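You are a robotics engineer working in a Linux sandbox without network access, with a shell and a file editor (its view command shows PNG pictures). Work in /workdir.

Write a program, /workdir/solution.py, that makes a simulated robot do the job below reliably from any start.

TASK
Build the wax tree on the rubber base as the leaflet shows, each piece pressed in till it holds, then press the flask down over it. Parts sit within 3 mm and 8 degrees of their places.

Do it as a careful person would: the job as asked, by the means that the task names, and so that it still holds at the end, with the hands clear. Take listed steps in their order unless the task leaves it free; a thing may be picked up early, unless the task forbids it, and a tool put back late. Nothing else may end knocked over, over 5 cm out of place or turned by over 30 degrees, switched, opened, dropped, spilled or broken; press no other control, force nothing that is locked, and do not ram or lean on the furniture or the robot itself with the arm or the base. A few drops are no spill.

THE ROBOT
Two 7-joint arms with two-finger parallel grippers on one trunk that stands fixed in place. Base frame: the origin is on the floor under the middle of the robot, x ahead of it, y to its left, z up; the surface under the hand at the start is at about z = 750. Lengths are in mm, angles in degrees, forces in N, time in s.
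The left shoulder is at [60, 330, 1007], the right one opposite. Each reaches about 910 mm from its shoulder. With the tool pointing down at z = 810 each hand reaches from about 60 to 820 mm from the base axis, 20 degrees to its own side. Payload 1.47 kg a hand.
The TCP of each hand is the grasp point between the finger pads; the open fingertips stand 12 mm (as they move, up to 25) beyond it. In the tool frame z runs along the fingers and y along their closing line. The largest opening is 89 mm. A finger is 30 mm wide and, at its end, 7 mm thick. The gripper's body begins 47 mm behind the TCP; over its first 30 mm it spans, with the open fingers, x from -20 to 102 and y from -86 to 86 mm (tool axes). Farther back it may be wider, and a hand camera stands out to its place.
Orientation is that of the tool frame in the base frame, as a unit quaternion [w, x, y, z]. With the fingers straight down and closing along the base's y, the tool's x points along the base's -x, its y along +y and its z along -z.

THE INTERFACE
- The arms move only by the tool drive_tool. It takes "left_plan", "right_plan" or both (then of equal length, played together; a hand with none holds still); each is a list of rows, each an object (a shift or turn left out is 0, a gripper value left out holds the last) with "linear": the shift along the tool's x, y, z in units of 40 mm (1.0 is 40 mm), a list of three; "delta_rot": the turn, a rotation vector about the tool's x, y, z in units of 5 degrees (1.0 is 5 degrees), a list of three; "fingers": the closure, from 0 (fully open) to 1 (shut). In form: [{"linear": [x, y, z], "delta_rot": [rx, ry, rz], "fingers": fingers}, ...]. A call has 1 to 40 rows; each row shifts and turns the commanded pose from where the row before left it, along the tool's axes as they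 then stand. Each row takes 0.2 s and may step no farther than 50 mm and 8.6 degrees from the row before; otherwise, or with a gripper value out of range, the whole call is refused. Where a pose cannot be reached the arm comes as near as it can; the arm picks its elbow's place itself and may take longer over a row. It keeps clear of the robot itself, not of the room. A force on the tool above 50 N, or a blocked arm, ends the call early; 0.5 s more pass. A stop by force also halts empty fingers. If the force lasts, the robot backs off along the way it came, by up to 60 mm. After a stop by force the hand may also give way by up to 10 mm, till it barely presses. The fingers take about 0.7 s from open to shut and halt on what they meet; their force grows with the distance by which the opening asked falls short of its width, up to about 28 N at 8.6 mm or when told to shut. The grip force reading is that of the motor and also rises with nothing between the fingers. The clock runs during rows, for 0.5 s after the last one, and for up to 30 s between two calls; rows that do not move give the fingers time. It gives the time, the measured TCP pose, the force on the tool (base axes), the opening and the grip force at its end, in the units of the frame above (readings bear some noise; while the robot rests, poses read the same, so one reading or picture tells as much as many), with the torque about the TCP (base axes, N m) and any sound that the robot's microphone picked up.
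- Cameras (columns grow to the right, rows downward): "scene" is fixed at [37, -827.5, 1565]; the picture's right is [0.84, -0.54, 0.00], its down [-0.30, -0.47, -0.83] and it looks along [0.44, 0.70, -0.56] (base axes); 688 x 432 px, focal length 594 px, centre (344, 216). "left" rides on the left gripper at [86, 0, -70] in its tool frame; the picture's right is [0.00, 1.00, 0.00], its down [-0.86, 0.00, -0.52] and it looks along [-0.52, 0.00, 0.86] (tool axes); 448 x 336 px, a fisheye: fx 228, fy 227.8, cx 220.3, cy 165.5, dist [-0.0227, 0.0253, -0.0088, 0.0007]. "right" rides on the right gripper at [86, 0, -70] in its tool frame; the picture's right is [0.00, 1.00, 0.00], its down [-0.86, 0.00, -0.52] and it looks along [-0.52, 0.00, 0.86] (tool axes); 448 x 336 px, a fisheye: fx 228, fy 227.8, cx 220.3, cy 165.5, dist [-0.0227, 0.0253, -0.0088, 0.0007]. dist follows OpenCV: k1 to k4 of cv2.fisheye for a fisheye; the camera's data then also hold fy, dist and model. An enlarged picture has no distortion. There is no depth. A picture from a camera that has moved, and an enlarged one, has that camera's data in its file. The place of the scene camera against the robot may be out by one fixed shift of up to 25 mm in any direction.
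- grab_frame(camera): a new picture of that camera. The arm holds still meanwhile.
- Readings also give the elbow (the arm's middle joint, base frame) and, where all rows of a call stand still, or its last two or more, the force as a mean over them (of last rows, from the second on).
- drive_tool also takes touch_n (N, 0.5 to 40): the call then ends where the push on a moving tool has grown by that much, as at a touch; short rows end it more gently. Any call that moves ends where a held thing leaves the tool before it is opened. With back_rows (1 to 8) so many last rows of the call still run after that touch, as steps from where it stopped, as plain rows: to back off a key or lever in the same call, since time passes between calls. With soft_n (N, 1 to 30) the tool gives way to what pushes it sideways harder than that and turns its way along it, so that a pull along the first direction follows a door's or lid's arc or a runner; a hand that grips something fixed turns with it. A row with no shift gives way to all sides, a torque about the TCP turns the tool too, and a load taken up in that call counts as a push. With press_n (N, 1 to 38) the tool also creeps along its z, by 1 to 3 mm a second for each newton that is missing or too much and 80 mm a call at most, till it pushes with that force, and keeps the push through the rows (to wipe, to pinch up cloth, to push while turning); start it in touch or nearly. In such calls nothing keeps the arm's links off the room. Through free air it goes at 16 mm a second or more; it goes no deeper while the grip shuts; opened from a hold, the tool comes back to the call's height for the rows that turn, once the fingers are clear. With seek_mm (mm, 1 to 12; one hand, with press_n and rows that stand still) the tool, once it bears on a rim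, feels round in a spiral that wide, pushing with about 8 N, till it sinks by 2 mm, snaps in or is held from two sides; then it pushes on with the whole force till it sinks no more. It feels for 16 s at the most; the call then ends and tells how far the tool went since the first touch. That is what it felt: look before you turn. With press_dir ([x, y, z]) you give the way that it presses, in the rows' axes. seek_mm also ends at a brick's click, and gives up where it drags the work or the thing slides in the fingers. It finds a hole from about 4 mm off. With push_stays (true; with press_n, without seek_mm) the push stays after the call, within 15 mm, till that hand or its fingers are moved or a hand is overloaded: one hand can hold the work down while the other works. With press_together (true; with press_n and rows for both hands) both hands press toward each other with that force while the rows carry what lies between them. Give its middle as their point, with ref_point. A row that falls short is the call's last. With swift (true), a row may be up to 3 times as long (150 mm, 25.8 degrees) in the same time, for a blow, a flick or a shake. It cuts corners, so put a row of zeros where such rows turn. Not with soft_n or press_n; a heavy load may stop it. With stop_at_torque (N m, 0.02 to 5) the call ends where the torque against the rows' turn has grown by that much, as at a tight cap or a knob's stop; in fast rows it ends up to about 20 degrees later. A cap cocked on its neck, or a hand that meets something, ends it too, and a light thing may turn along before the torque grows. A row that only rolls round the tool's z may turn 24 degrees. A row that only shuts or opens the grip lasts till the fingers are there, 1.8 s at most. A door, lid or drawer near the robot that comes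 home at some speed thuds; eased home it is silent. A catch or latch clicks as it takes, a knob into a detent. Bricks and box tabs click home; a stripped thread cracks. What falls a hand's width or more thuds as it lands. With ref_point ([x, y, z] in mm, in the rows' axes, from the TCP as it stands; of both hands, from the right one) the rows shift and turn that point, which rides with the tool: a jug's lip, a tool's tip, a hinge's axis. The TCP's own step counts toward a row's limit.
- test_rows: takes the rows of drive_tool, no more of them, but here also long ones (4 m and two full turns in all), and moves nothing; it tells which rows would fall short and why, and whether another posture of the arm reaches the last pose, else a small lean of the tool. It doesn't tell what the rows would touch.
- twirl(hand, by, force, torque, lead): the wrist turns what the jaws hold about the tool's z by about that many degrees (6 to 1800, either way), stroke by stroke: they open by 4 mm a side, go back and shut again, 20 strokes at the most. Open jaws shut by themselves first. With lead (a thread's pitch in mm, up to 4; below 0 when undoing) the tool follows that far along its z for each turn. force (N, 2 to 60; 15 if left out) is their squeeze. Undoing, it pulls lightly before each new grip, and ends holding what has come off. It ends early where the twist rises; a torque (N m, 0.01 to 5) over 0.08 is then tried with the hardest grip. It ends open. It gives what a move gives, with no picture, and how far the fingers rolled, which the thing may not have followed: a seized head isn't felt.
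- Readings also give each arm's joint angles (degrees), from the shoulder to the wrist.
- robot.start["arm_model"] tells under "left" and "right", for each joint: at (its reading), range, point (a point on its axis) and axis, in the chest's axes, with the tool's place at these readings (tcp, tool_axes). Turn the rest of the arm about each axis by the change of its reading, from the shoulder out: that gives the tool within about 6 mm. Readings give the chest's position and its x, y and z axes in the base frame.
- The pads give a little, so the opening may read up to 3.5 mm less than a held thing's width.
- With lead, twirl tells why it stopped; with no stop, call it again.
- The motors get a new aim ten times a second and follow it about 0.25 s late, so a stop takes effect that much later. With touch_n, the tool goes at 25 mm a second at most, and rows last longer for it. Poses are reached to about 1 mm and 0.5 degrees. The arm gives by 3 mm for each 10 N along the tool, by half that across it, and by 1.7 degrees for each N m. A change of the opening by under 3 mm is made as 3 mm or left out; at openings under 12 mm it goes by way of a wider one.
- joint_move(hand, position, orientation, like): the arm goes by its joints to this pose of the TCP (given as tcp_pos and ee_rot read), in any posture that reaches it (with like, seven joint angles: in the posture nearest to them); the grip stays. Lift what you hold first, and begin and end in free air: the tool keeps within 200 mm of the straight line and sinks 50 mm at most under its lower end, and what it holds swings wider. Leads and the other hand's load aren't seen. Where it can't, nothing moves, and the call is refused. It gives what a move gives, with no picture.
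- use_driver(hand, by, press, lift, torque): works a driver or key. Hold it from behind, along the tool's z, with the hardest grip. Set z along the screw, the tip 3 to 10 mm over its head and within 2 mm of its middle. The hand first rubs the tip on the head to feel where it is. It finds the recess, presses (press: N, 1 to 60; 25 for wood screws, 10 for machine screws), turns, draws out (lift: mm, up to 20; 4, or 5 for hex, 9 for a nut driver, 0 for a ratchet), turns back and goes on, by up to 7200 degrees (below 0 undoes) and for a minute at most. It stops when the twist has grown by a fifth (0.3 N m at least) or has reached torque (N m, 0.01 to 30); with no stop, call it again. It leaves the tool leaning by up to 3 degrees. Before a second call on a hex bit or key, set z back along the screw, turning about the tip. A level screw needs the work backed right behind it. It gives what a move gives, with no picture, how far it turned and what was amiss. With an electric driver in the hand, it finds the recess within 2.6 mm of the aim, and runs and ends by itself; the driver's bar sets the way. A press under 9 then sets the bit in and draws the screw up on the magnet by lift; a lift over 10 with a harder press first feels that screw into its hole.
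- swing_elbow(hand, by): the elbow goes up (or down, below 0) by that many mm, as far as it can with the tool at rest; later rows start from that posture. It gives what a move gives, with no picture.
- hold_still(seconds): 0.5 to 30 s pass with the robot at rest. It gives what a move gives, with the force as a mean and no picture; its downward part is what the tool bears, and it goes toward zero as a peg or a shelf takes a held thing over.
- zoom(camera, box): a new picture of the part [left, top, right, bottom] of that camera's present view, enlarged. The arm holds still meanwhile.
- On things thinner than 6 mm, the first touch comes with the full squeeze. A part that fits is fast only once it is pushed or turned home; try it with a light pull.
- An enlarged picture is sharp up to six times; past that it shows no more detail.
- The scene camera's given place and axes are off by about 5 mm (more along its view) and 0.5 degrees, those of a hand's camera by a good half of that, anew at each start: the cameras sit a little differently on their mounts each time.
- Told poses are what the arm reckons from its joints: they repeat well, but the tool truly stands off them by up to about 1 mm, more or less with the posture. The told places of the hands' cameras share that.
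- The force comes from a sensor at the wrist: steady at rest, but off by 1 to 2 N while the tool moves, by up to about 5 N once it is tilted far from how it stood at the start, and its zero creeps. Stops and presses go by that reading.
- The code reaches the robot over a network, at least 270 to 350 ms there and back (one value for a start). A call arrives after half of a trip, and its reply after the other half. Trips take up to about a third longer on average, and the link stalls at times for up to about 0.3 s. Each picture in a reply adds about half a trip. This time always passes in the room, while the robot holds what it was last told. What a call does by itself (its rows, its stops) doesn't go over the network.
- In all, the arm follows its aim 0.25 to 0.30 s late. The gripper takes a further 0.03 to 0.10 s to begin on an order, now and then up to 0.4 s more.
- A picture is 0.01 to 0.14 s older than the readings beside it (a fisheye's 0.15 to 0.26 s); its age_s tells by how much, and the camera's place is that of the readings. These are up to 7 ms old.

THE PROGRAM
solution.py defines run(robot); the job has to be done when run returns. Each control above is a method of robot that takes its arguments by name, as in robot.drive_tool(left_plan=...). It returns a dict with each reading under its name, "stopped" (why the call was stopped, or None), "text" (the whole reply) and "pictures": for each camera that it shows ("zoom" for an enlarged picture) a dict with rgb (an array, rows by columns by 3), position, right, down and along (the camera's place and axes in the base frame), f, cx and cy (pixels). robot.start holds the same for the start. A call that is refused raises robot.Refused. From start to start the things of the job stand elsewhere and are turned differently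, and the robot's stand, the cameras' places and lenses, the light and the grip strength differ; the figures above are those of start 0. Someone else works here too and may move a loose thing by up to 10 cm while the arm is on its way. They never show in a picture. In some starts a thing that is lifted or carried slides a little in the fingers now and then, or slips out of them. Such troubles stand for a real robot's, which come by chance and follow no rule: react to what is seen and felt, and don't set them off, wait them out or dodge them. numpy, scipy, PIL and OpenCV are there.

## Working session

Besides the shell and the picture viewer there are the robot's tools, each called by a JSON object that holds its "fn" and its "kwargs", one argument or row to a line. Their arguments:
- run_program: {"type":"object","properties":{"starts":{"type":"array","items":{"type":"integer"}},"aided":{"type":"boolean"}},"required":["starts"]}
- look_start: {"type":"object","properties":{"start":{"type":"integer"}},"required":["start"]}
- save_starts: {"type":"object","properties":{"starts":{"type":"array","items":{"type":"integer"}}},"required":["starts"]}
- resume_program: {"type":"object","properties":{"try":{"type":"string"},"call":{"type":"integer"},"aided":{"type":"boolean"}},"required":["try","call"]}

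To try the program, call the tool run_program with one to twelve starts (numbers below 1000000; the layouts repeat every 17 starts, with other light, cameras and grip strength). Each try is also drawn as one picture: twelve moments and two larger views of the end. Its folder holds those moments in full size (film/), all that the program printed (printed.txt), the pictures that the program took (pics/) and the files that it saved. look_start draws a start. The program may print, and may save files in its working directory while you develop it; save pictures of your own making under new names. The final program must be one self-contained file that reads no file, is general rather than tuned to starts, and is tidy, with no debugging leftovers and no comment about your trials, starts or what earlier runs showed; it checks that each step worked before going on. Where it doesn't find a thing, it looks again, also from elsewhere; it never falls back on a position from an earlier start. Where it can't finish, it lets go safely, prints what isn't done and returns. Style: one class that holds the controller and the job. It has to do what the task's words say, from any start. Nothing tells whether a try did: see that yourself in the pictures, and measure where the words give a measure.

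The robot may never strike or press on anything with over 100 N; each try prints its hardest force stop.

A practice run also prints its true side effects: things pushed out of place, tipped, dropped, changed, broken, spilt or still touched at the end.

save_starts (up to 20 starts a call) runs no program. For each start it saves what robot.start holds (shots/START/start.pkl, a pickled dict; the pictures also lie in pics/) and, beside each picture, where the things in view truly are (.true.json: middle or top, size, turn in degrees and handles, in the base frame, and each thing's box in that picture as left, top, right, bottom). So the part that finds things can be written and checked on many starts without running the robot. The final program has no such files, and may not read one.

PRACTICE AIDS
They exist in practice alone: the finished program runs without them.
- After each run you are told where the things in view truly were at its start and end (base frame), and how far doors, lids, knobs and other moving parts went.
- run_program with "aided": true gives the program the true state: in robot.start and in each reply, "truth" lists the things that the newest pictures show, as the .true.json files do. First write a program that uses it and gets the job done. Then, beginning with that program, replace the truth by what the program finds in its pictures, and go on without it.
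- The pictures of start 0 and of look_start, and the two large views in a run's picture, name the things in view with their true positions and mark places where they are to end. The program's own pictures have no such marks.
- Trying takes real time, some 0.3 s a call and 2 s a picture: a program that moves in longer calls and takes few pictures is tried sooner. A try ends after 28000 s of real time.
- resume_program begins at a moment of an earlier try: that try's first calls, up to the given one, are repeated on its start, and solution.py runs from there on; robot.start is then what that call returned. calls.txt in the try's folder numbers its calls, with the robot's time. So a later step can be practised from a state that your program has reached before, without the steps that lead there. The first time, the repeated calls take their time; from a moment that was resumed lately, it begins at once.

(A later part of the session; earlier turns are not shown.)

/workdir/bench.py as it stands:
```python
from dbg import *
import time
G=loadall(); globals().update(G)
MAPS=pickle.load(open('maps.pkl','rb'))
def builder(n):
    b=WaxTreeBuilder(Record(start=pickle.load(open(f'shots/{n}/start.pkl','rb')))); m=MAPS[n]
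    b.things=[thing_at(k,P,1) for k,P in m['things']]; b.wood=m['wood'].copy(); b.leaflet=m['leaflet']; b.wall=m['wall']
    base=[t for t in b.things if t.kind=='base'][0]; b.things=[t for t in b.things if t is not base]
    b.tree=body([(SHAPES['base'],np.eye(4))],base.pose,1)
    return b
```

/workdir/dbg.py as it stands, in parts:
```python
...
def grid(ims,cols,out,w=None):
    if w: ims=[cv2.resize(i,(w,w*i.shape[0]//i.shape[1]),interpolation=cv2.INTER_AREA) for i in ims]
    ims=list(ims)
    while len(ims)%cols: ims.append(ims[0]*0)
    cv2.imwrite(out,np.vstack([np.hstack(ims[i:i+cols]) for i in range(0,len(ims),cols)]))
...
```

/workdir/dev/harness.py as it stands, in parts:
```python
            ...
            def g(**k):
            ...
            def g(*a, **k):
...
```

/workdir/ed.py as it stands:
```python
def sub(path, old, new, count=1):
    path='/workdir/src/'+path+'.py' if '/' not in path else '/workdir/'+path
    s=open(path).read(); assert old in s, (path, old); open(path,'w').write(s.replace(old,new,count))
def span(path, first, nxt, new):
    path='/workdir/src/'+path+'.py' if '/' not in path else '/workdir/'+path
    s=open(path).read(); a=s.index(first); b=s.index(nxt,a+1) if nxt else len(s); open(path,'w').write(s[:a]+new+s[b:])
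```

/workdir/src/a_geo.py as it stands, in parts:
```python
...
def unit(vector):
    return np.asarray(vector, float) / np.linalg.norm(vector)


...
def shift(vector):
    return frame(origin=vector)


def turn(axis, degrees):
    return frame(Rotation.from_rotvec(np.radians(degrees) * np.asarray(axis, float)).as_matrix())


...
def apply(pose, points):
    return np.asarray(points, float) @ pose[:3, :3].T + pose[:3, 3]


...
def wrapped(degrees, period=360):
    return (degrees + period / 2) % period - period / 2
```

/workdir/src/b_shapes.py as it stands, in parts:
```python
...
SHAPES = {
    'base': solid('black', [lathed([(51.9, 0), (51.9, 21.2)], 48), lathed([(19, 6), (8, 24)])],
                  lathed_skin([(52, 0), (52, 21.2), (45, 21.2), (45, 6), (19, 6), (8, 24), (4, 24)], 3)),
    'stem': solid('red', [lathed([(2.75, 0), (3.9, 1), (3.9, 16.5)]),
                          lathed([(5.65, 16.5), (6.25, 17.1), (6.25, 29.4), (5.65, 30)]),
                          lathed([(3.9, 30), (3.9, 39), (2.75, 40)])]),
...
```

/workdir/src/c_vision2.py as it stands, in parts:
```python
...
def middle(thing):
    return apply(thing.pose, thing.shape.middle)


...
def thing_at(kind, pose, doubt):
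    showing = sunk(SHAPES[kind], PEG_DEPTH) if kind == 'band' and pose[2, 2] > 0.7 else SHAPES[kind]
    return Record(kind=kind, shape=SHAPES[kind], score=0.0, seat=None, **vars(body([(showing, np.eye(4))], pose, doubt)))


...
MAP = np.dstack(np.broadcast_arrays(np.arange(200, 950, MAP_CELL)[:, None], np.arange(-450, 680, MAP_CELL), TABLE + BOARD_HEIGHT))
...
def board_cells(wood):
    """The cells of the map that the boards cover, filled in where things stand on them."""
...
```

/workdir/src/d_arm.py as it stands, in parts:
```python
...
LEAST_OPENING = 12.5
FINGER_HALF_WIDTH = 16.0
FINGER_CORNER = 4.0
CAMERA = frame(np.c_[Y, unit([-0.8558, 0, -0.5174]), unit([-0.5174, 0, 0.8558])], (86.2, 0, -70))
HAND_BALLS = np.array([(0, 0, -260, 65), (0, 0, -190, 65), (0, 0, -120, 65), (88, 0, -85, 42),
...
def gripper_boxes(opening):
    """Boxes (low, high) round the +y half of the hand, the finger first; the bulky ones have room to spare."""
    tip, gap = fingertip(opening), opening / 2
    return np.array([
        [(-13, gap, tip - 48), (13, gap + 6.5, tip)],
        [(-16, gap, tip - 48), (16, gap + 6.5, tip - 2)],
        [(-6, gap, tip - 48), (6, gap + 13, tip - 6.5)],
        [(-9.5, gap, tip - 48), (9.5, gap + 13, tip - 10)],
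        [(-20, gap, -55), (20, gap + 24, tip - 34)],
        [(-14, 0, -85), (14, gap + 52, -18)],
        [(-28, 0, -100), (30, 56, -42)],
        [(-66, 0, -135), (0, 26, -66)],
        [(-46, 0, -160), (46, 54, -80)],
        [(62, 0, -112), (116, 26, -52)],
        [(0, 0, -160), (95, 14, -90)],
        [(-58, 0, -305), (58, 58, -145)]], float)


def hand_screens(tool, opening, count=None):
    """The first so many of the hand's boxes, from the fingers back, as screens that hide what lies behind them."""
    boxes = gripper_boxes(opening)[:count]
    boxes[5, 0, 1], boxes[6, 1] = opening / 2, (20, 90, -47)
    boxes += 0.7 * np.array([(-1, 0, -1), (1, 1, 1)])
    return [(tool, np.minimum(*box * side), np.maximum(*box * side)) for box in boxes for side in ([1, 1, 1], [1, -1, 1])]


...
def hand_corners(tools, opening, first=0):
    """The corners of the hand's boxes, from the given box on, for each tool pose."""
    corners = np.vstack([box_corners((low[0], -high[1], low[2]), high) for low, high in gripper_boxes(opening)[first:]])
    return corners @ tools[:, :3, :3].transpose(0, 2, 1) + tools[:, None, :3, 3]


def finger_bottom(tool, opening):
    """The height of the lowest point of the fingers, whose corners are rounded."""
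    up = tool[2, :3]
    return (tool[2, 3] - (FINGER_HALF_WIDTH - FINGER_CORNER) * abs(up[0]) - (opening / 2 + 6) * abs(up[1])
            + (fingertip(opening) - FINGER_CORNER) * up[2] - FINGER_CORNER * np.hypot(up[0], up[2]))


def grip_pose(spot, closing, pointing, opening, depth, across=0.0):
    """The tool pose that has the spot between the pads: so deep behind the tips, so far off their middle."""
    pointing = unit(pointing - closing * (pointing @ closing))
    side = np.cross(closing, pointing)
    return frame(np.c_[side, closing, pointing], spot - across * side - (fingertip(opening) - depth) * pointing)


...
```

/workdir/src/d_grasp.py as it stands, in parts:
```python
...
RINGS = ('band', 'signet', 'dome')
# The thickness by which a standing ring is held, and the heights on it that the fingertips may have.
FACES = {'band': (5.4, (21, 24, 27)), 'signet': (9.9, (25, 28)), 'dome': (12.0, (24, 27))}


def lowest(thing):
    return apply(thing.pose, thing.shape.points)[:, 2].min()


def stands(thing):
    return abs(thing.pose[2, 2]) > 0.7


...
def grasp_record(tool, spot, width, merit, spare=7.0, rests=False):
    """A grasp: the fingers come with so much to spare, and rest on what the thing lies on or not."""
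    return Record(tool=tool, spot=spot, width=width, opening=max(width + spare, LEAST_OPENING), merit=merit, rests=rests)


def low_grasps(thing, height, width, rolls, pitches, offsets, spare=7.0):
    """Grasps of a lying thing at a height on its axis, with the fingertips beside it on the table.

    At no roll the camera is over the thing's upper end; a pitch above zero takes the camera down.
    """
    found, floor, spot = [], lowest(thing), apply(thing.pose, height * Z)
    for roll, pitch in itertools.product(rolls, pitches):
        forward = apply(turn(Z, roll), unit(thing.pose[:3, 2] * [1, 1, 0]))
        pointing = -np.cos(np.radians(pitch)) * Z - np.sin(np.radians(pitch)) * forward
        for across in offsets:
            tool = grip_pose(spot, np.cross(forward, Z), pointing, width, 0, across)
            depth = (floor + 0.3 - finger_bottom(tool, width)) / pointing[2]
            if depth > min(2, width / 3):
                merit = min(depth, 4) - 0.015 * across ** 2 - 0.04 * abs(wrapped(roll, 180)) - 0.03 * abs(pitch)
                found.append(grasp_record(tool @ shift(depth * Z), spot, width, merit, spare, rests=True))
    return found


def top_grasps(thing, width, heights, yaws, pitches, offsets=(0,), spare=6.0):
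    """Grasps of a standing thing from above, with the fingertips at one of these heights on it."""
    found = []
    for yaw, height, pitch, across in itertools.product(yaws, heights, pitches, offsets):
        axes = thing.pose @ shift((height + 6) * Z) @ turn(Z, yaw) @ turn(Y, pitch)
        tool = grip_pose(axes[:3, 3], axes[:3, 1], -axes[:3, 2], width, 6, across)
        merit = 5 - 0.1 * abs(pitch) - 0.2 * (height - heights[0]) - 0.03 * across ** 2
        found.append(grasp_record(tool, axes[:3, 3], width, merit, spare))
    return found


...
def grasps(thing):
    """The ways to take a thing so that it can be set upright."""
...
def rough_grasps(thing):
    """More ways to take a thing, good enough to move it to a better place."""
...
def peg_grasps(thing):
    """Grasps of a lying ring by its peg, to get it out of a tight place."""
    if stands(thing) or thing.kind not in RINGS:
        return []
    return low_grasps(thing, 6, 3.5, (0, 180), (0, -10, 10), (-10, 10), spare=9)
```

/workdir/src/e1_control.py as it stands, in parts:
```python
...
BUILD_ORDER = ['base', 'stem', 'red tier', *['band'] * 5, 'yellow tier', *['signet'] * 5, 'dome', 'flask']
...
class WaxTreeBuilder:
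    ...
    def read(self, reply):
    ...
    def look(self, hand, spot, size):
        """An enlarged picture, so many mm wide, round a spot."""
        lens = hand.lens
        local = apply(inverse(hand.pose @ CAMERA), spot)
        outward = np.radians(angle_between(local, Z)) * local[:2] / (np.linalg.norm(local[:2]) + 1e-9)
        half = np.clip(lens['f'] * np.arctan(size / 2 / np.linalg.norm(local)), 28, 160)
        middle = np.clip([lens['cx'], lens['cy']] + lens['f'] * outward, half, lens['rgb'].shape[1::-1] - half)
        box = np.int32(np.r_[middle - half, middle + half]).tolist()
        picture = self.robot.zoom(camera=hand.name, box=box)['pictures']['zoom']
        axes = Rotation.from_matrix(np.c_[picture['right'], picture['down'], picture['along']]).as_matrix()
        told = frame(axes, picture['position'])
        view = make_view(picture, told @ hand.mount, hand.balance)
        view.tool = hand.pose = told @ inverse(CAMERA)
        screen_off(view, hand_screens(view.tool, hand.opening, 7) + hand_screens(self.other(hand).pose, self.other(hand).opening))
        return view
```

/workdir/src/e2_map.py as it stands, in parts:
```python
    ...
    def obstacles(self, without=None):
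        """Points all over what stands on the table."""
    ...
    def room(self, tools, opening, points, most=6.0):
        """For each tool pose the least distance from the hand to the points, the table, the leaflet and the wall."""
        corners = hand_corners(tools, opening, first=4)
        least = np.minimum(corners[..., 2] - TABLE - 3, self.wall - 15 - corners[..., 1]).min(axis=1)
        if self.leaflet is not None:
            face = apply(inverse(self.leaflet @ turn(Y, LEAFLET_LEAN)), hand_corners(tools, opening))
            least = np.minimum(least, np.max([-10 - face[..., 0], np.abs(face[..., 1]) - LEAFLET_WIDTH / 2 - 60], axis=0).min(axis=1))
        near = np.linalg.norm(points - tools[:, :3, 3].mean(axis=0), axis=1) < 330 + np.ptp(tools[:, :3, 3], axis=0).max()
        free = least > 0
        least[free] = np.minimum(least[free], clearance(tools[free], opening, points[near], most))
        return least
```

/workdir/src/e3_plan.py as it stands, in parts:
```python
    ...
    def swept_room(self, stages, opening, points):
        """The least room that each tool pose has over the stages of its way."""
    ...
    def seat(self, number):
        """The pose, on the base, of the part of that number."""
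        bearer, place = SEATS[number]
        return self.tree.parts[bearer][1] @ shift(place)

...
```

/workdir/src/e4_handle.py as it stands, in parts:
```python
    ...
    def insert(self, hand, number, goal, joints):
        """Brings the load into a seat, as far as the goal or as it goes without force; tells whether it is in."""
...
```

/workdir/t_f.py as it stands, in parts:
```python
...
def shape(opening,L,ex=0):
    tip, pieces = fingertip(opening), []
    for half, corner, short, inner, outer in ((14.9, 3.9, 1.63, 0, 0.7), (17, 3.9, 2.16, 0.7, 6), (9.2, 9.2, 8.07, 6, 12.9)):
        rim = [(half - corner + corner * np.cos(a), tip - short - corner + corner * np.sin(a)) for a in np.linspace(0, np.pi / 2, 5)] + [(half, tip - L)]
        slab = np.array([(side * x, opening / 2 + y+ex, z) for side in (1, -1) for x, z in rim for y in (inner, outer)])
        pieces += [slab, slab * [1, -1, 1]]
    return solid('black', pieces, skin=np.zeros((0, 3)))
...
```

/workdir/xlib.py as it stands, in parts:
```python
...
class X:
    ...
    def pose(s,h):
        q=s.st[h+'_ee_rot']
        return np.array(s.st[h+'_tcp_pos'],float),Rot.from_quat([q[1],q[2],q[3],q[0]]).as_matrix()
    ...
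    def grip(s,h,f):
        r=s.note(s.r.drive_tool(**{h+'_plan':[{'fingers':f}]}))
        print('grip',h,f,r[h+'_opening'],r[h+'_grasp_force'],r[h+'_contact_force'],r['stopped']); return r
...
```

```bash
cd /workdir && cp -r src bak/src_024
python3 - <<'E'
from ed import *
sub('d_arm','''FINGER_HALF_WIDTH = 16.0
FINGER_CORNER = 4.0
''','''FINGER_HALF_WIDTH = 16.0
''')
sub('d_arm','''        [(-13, gap, tip - 48), (13, gap + 6.5, tip)],
        [(-16, gap, tip - 48), (16, gap + 6.5, tip - 2)],
''','''        [(-FINGER_HALF_WIDTH, gap, tip - 48), (FINGER_HALF_WIDTH, gap + 6.5, tip)],
''')
sub('d_arm','boxes[5, 0, 1], boxes[6, 1] =','boxes[4, 0, 1], boxes[5, 1] =')
sub('e2_map','hand.opening, 7) +','hand.opening, 6) +')
sub('e2_map','first=4)','first=3)')
span('d_arm','def finger_bottom','def grip_pose','')
span('d_grasp','def low_grasps','def top_grasps','''def low_grasps(thing, height, width, rolls, pitches, offsets, spare=7.0):
    """Grasps of a lying thing at a height on its axis, with the fingertips beside it on the table.

    At no roll the camera is over the thing's upper end; a pitch above zero takes the camera down.
    """
    found, spot = [], apply(thing.pose, height * Z)
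    rise = spot[2] - lowest(thing)
    for roll, pitch, across in itertools.product(rolls, pitches, offsets):
        forward = apply(turn(Z, roll), unit(thing.pose[:3, 2] * [1, 1, 0]))
        sine, cosine = np.sin(np.radians(pitch)), np.cos(np.radians(pitch))
        gap = FINGER_HALF_WIDTH * abs(sine) - across * sine
        if gap < min(rise - 0.8, LOW_SIDES.get(thing.kind, rise)):
            tool = grip_pose(spot, np.cross(forward, Z), -cosine * Z - sine * forward, width, (rise - gap) / cosine, across)
            merit = min(rise - gap, 3) - 0.015 * across ** 2 - 0.04 * abs(wrapped(roll, 180)) - 0.03 * abs(pitch)
            found.append(grasp_record(tool, spot, width, merit, spare, rests=True))
    return found


''')
sub('d_grasp','''(12.0, (24, 27))}
''','''(12.0, (24, 27))}
# A lying ring may lean to one side, and slips under a fingertip that is farther than this from the table.
LOW_SIDES = {'signet': 0.7, 'dome': 1.4}
''')
E
python3 - <<'E'
import sys; sys.path.insert(0,'/workdir')
from bench import *
b=builder(5)
for t in b.things:
    if not stands(t) and t.kind!='flask':
        gs=grasps(t); print(t.kind,len(gs),len(rough_grasps(t)),len(peg_grasps(t)), 'bottom',np.round([hand_corners(g.tool[None],g.width)[0][:8,2].min()-lowest(t) for g in gs[::5]],2))
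E
cat t_plan.py
```

```text
from bench import *
from multiprocessing import Pool
import sys
def one(n):
    b=builder(n); t0=time.time(); hd=b.best_heading(); b.tree.pose=b.tree.pose@turn(Z,hd); out=['S%d h%d'%(n,hd)]
    for kind in BUILD_ORDER[1:-1]:
        t=[t for t in b.things if t.kind==kind][0]; s=kind[:2]+':'
        for k in range(4):
            p=b.route(t)
            if p is None: s+='STUCK%s'%np.int32(middle(t)[:2]); break
            top=p.aim=='seat' and p.goal[2,3]>865 and kind!='dome'
            s+=('T' if top else p.aim[0])+p.hand.name[0].upper()+{'grasps':'','rough_grasps':'~','peg_grasps':'!'}[p.choose.__name__]
            if min(p.room,p.there)<1.5 or p.comfort<8: s+='(%.1f,%.1f,e%.0f)'%(p.room,p.there,p.comfort)
            if p.aim=='home': break
            t.pose=p.goal; t.seat=p.seat
            if t.seat: t.pose=shift((1.5-min(DEPTHS[kind]/3,6))*Z)@t.pose
        out.append(s); b.things=[u for u in b.things if u is not t]
        b.tree.parts.append((SHAPES[kind],b.seat(len(b.tree.parts))))
    return ' '.join(out)+' %.0fs'%(time.time()-t0)
if __name__=='__main__':
    with Pool(2) as P:
        for r in P.imap(one,[int(a) for a in sys.argv[1:]] or range(17)): print(r)Traceback (most recent call last):
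  File "<stdin>", line 11, in <module>
  File "/workdir/ed.py", line 3, in sub
    s=open(path).read(); assert old in s, (path, old); open(path,'w').write(s.replace(old,new,count))
                                ^^^^^^^^
AssertionError: ('/workdir/src/e2_map.py', 'hand.opening, 7) +')
Traceback (most recent call last):
  File "<stdin>", line 6, in <module>
  File "<string>", line 849, in grasps
  File "<string>", line 809, in low_grasps
  File "<string>", line 678, in finger_bottom
NameError: name 'FINGER_CORNER' is not defined
```

```bash
cd /workdir && grep -n "hand.opening, 7\|first=4" src/*.py | cut -c1-80; python3 - <<'E'
from ed import *
import glob
for f in ('e1_control','e2_map'):
    s=open(f'src/{f}.py').read()
    open(f'src/{f}.py','w').write(s.replace('hand.opening, 7) +','hand.opening, 6) +').replace('first=4)','first=3)'))
span('d_arm','def finger_bottom','def grip_pose','')
span('d_grasp','def low_grasps','def top_grasps','''def low_grasps(thing, height, width, rolls, pitches, offsets, spare=7.0):
    """Grasps of a lying thing at a height on its axis, with the fingertips beside it on the table.

    At no roll the camera is over the thing's upper end; a pitch above zero takes the camera down.
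    """
    found, spot = [], apply(thing.pose, height * Z)
    rise = spot[2] - lowest(thing)
    for roll, pitch, across in itertools.product(rolls, pitches, offsets):
        forward = apply(turn(Z, roll), unit(thing.pose[:3, 2] * [1, 1, 0]))
        sine, cosine = np.sin(np.radians(pitch)), np.cos(np.radians(pitch))
        gap = FINGER_HALF_WIDTH * abs(sine) - across * sine
        if gap < min(rise - 0.8, LOW_SIDES.get(thing.kind, rise)):
            tool = grip_pose(spot, np.cross(forward, Z), -cosine * Z - sine * forward, width, (rise - gap) / cosine, across)
            merit = min(rise - gap, 3) - 0.015 * across ** 2 - 0.04 * abs(wrapped(roll, 180)) - 0.03 * abs(pitch)
            found.append(grasp_record(tool, spot, width, merit, spare, rests=True))
    return found


''')
sub('d_grasp','''(12.0, (24, 27))}
''','''(12.0, (24, 27))}
# A lying ring may lean to one side, and slips under a fingertip that is farther than this from the table.
LOW_SIDES = {'signet': 0.7, 'dome': 1.4}
''')
E
python3 - <<'E'
import sys; sys.path.insert(0,'/workdir')
from bench import *
b=builder(5)
for t in b.things:
    if not stands(t) and t.kind!='flask':
        gs=grasps(t); print(t.kind,len(gs),len(rough_grasps(t)),len(peg_grasps(t)), 'bottom',np.round([hand_corners(g.tool[None],g.width)[0][:8,2].min()-lowest(t) for g in gs[::5]],2))
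E
export OMP_NUM_THREADS=1 OPENBLAS_NUM_THREADS=1; time python3 t_plan.py
```

```text
src/e1_control.py:151:        screen_off(view, hand_screens(view.tool, hand.open
src/e2_map.py:159:        corners = hand_corners(tools, opening, first=4)
stem 15 120 0 bottom [ 0. -0. -0.]
signet 35 144 4 bottom [0. 0. 0. 0. 0. 0. 0.]
signet 35 144 4 bottom [0. 0. 0. 0. 0. 0. 0.]
signet 35 144 4 bottom [0. 0. 0. 0. 0. 0. 0.]
signet 35 144 4 bottom [0. 0. 0. 0. 0. 0. 0.]
signet 35 144 4 bottom [0. 0. 0. 0. 0. 0. 0.]
dome 50 168 8 bottom [0. 0. 0. 0. 0. 0. 0. 0. 0. 0.]
S0 h0 st:sL(3.5,1.5,e18)hL re:hL ba:hL(3.5,1.3,e25) ba:hL ba:hL ba:hL ba:hL ye:hL si:sLhL si:sLhL si:tL~sLhL si:sRhL si:sLhL(0.9,0.4,e21) do:STUCK[511 -55] 31s
S1 h0 st:sLhL re:hL ba:hL(3.5,1.3,e25) ba:hL ba:hL ba:hL ba:hL ye:hL si:sL(1.5,0.8,e22)hL si:sLhL si:tL~(0.6,6.0,e19)sLhL si:sLhL(0.7,0.6,e24) si:STUCK[ 595 -178] do:sLhL 40s
S2 h30 st:sLhL re:hL ba:hL(3.5,1.3,e25) ba:hL ba:hL ba:hL ba:hL ye:hL(4.9,6.0,e6) si:sLhL(1.4,2.0,e22) si:sLhL(1.3,5.6,e8) si:sL(0.8,1.4,e19)hL si:sLhL si:sLhL(1.3,3.0,e25) do:sLhL 34s
S3 h0 st:sL(3.5,1.1,e23)hL re:hL ba:hL(3.5,1.3,e25) ba:hL ba:hL ba:hL ba:hL ye:hL si:sRhL(1.3,2.2,e25) si:TRhL si:sLhL si:sLhL si:tL~sLhL(1.1,3.0,e25) do:tL~sLhL 37s
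S4 h0 st:sLhL re:hL ba:hL(3.5,1.3,e25) ba:hL ba:hL ba:hL ba:hL ye:hL si:sL(3.5,5.0,e5)hL(1.3,2.2,e25) si:sLhL(1.3,5.9,e25) si:sLhL si:sRhL(1.5,5.2,e25) si:STUCK[736  98] do:sLhL 39s
S5 h0 st:sLhL re:hL ba:hL(3.5,1.3,e25) ba:hL ba:hL ba:hL ba:hL ye:hL si:sRhL(1.3,2.2,e23) si:TLhL si:sLhL si:sLhL(0.7,0.6,e20) si:sLhL(1.1,3.0,e25) do:sLhL 33s
S6 h0 st:sL(3.5,1.5,e16)hL re:hL ba:hL(3.5,1.3,e25) ba:hL ba:hL ba:hL ba:hL ye:hL si:sRhL(1.3,2.2,e25) si:sLhL si:tL!sLhL si:sLhL(0.7,0.6,e23) si:sLhL(0.9,0.4,e25) do:sLhL 35s
S7 h0 st:tLsLhL re:hL ba:hL(3.5,1.3,e25) ba:hL ba:hL ba:hL ba:hL ye:hL si:tL~sL(3.5,1.4,e20)hL si:STUCK[510 -72] si:sLhL si:sLhL si:sLhL do:sLhL 33s
S8 h0 st:sL(3.5,1.4,e17)hL re:hL ba:hL(3.5,1.3,e25) ba:hL ba:hL ba:hL ba:hL ye:hL si:TR(3.5,0.6,e5)hL si:sLhL(1.3,5.6,e25) si:STUCK[ 769 -105] si:sLhL(0.7,0.6,e19) si:sR(1.9,0.6,e23)hL do:sLhL 29s
S9 h0 st:tLtLtLtL re:hL ba:hL(3.5,1.3,e25) ba:hL ba:hL ba:hL ba:hL ye:hL si:sL(3.5,1.4,e19)hL si:sLhL(1.3,5.9,e25) si:tL~sRhL(1.3,5.9,e25) si:sLhL si:tR!sLhL do:STUCK[ 500 -224] 35s
S10 h20 st:tLtLtLtL re:hL ba:hL(3.5,1.3,e25) ba:hL ba:hL ba:hL ba:sL~hL(1.1,3.5,e13) ye:hL si:sL(3.5,1.4,e3)hL si:sR(3.5,1.3,e6)hL si:STUCK[ 805 -293] si:sLhL si:sL(0.5,5.2,e6)hL(1.3,3.0,e25) do:STUCK[831  75] 21s
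S11 h0 st:tL~tLsRhL re:hL ba:hL(3.5,1.3,e25) ba:hL ba:hL ba:hL ba:hL ye:hL si:sRhL(1.3,2.2,e25) si:TLhL si:sLhL si:sLhL(1.1,3.0,e25) si:sLhL(0.9,0.4,e25) do:sL(0.5,2.8,e13)hL 30s
S12 h0 st:sL(3.5,1.4,e15)hL re:hL ba:hL(3.5,1.3,e25) ba:hL ba:hL ba:hL ba:hL ye:hL si:sRhL(1.3,2.2,e25) si:sLhL(1.3,5.9,e25) si:sLhL si:sLhL si:sLhL(0.9,0.4,e25) do:sLhL 34s
S13 h0 st:tLsL(3.6,1.3,e19)hL re:hL ba:hL(3.5,1.3,e25) ba:hL ba:hL ba:hL ba:hL ye:hL si:tL~tLsRhL(1.3,2.2,e25) si:TRhL si:sRhL(0.9,5.6,e25) si:sL(2.1,5.6,e5)hL(0.7,0.6,e23) si:sLhL do:sLhL 42s
S14 h0 st:tLsLhL re:hL ba:hL(3.5,1.3,e25) ba:hL ba:hL ba:hL ba:hL ye:hL si:sRhL(1.3,2.2,e25) si:sLhL(0.7,2.5,e5) si:sRhL(0.9,5.6,e25) si:sLhL si:STUCK[552 -95] do:sLhL 29s
S15 h0 st:STUCK[662 105] re:hL ba:hL(3.5,1.3,e25) ba:hL ba:hL ba:hL ba:hL ye:hR si:sLhL si:sLhL(1.3,5.9,e25) si:tL~sLhL si:sLhL si:sLhL(0.8,0.5,e25) do:tL~sLhL 45s
S16 h0 st:sL(3.5,1.5,e24)hL re:hL ba:hL(3.5,1.3,e25) ba:hL ba:hL ba:hL ba:hL ye:hL si:sRhL(1.3,2.2,e25) si:sLhL si:sLhL si:sLhL(0.7,0.6,e24) si:sLhL(0.9,0.4,e25) do:sLhL 35s
real	4m55.739s
user	9m39.160s
sys	0m0.752s
```

```bash
cd /workdir && cat > t_stuck.py <<'E'
from bench import *
import sys
cases=[(0,'dome',511,-55),(1,'signet',595,-178),(4,'signet',736,98),(7,'signet',510,-72),(8,'signet',769,-105),(9,'dome',500,-224),(10,'signet',805,-293),(10,'dome',831,75),(14,'signet',552,-95),(15,'stem',662,105),(9,'stem',None,None),(10,'stem',None,None)]
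ims=[]
for n,kind,x,y in cases:
    b=builder(n); t=min([t for t in b.things if t.kind==kind],key=lambda t:0 if x is None else np.hypot(*(middle(t)[:2]-(x,y))))
    c=middle(t); im=np.full((450,450,3),230,np.uint8)
    px=lambda P:np.int32(np.c_[225-(P[:,1]-c[1])*1.5,225-(P[:,0]-c[0])*1.5])
    for u,v in px(MAP[board_cells(b.wood)]): cv2.circle(im,(int(u),int(v)),3,(90,160,210),-1)
    col={'red':(0,0,200),'yellow':(0,200,220),'green':(0,150,0),'blue':(200,50,0),'pink':(180,100,230),'grey':(120,120,120),'black':(0,0,0)}
    for th in b.things+[thing_at('base',b.tree.pose,1)]:
        for u,v in px(apply(th.pose,th.shape.skin)): cv2.circle(im,(int(u),int(v)),0,col[th.shape.colour],-1)
    L=px(apply(b.leaflet,[(0,-210,0),(0,210,0)])); cv2.line(im,tuple(map(int,L[0])),tuple(map(int,L[1])),(0,0,0),2)
    cv2.putText(im,'S%d %s %s'%(n,kind,np.int32(c[:2])),(5,20),0,.6,(0,0,0),1); ims.append(im)
grid(ims,4,'v/m.jpg')
E
python3 t_stuck.py
```

```text
(no output)
```

View /workdir/v/m.jpg

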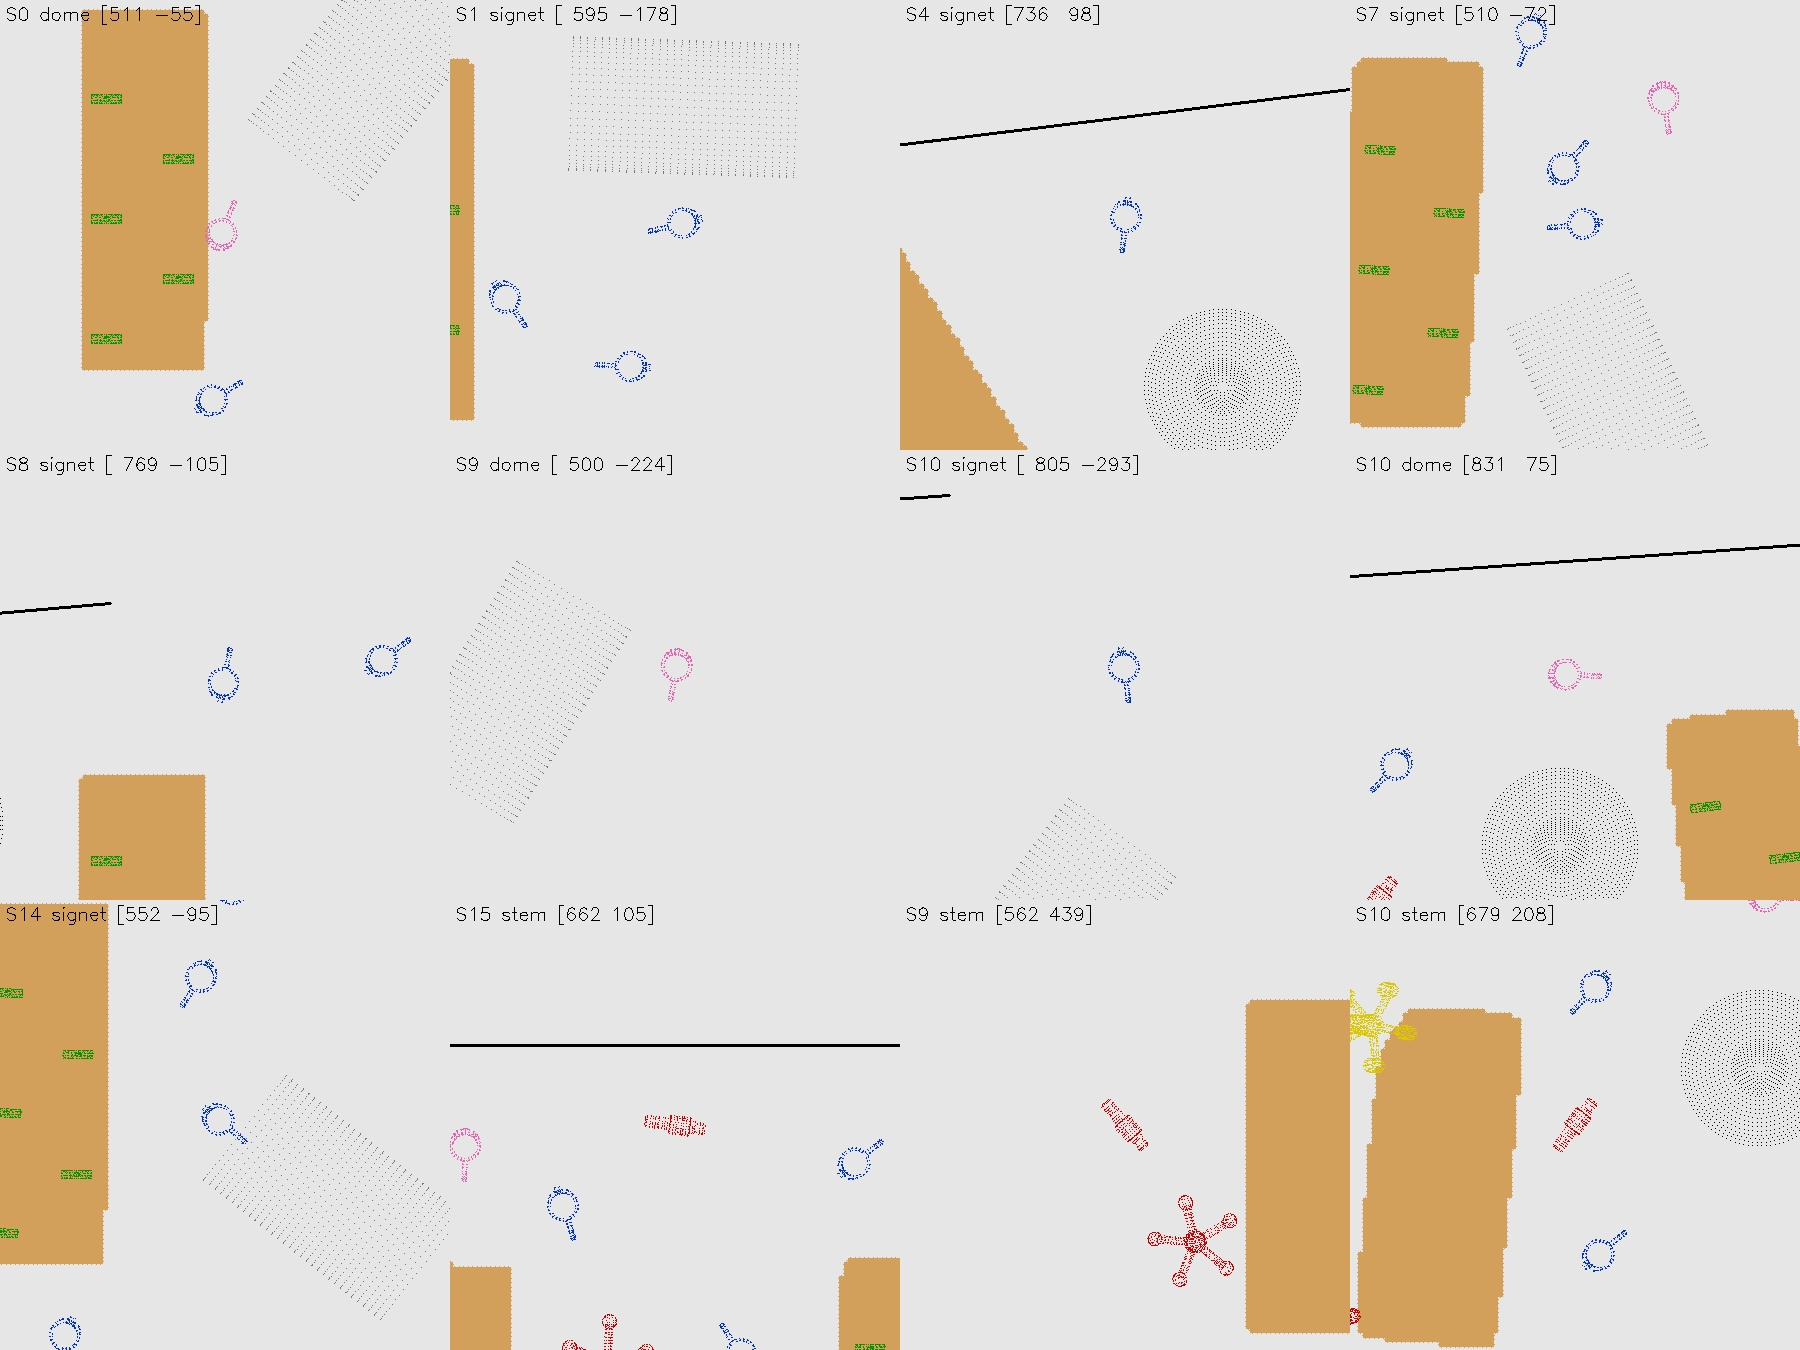

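```bash
cd /workdir && export OMP_NUM_THREADS=1 OPENBLAS_NUM_THREADS=1; cat > t_room.py <<'E'
from bench import *
b=builder(5); b.things=[]; b.wood[:]=0; b.leaflet=None
for k,kind in enumerate(BUILD_ORDER[1:-1],1):
    if kind in RINGS:
        t=thing_at(kind,b.tree.pose@b.seat(k),1); pts=b.obstacles()
        rows=[]
        for h in FACES[kind][1]:
          for pitch in (0,15):
            gs=top_grasps(t,FACES[kind][0],(h,),(90,),(pitch,),(-12,-8,-4,0,4,8,12)); T=np.array([g.tool for g in gs])
            rows.append('h%d p%d %s'%(h,pitch,np.round(b.swept_room([T,shift(12*Z)@T,T@shift(-15*Z)],gs[0].opening,pts),1)))
        if kind!='dome' and k not in (4,5,6): print(k,kind,'\n   '.join(['']+rows))
    b.tree.parts.append((SHAPES[kind],b.seat(k)))
E
python3 t_room.py
```

```text
3 band 
   h21 p0 [1.7 1.3 1.3 1.3 1.3 1.3 1.7]
   h21 p15 [1.3 1.3 1.3 1.3 1.3 1.3 2.2]
   h24 p0 [1.7 1.3 1.3 1.3 1.3 1.3 1.7]
   h24 p15 [1.3 1.3 1.3 1.3 1.3 1.3 2.2]
   h27 p0 [1.7 1.3 1.3 1.3 1.3 1.3 1.7]
   h27 p15 [1.5 1.3 1.3 1.3 1.3 1.3 2.3]
7 band 
   h21 p0 [ 6.   4.3  3.5  0.7 -1.4 -3.5 -3.8]
   h21 p15 [ 1.3  0.2  0.2 -1.4 -3.5 -3.8 -3.8]
   h24 p0 [ 6.   5.7  3.5  0.7 -1.4 -3.5 -3.8]
   h24 p15 [ 4.2  3.2  1.4 -1.2 -2.8 -3.8 -3.8]
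   h27 p0 [ 6.   5.7  3.5  0.7 -1.4 -3.5 -3.7]
   h27 p15 [ 6.   4.5  2.1 -1.1 -2.6 -3.8 -3.8]
9 signet 
   h25 p0 [ 1.9  0.  -0.4 -0.4 -0.4  0.5  1.9]
   h25 p15 [ 1.3 -0.1 -0.4 -0.4 -0.4  0.2  2. ]
   h28 p0 [1.9 1.3 1.3 1.3 1.3 1.3 1.9]
   h28 p15 [1.5 1.3 1.3 1.3 1.3 1.3 2.5]
10 signet 
   h25 p0 [-3.2 -2.6 -0.4  2.7  5.   6.   6. ]
   h25 p15 [-3.  -2.2 -0.8  2.3  4.5  6.   6. ]
   h28 p0 [-3.2 -2.6 -0.4  2.8  5.3  6.   6. ]
   h28 p15 [-3.  -2.2  0.1  2.2  5.2  6.   6. ]
11 signet 
   h25 p0 [ 6.   6.   5.   2.7 -0.4 -2.4 -3.2]
   h25 p15 [ 6.   6.   5.6  1.8 -1.8 -3.2 -3.2]
   h28 p0 [ 6.   6.   5.3  2.8 -0.4 -2.4 -3.2]
   h28 p15 [ 6.   6.   6.   2.5 -1.3 -3.2 -3.2]
12 signet 
   h25 p0 [-3.8 -3.1 -0.9  1.   2.2  4.3  4.3]
   h25 p15 [-3.1 -2.1 -0.4  1.   1.6  3.6  4.3]
   h28 p0 [-3.6 -2.8 -0.7  1.   2.2  4.3  4.3]
   h28 p15 [-2.7 -0.9  0.3  1.   1.6  3.6  4.3]
13 signet 
   h25 p0 [ 4.3  4.3  2.2  1.  -1.5 -3.4 -3.8]
   h25 p15 [ 4.3  4.2  1.7 -0.6 -2.1 -3.8 -4.2]
   h28 p0 [ 4.3  4.3  2.2  1.  -1.5 -2.8 -3.6]
   h28 p15 [ 5.   4.6  2.3 -0.3 -2.1 -3.8 -3.8]
```

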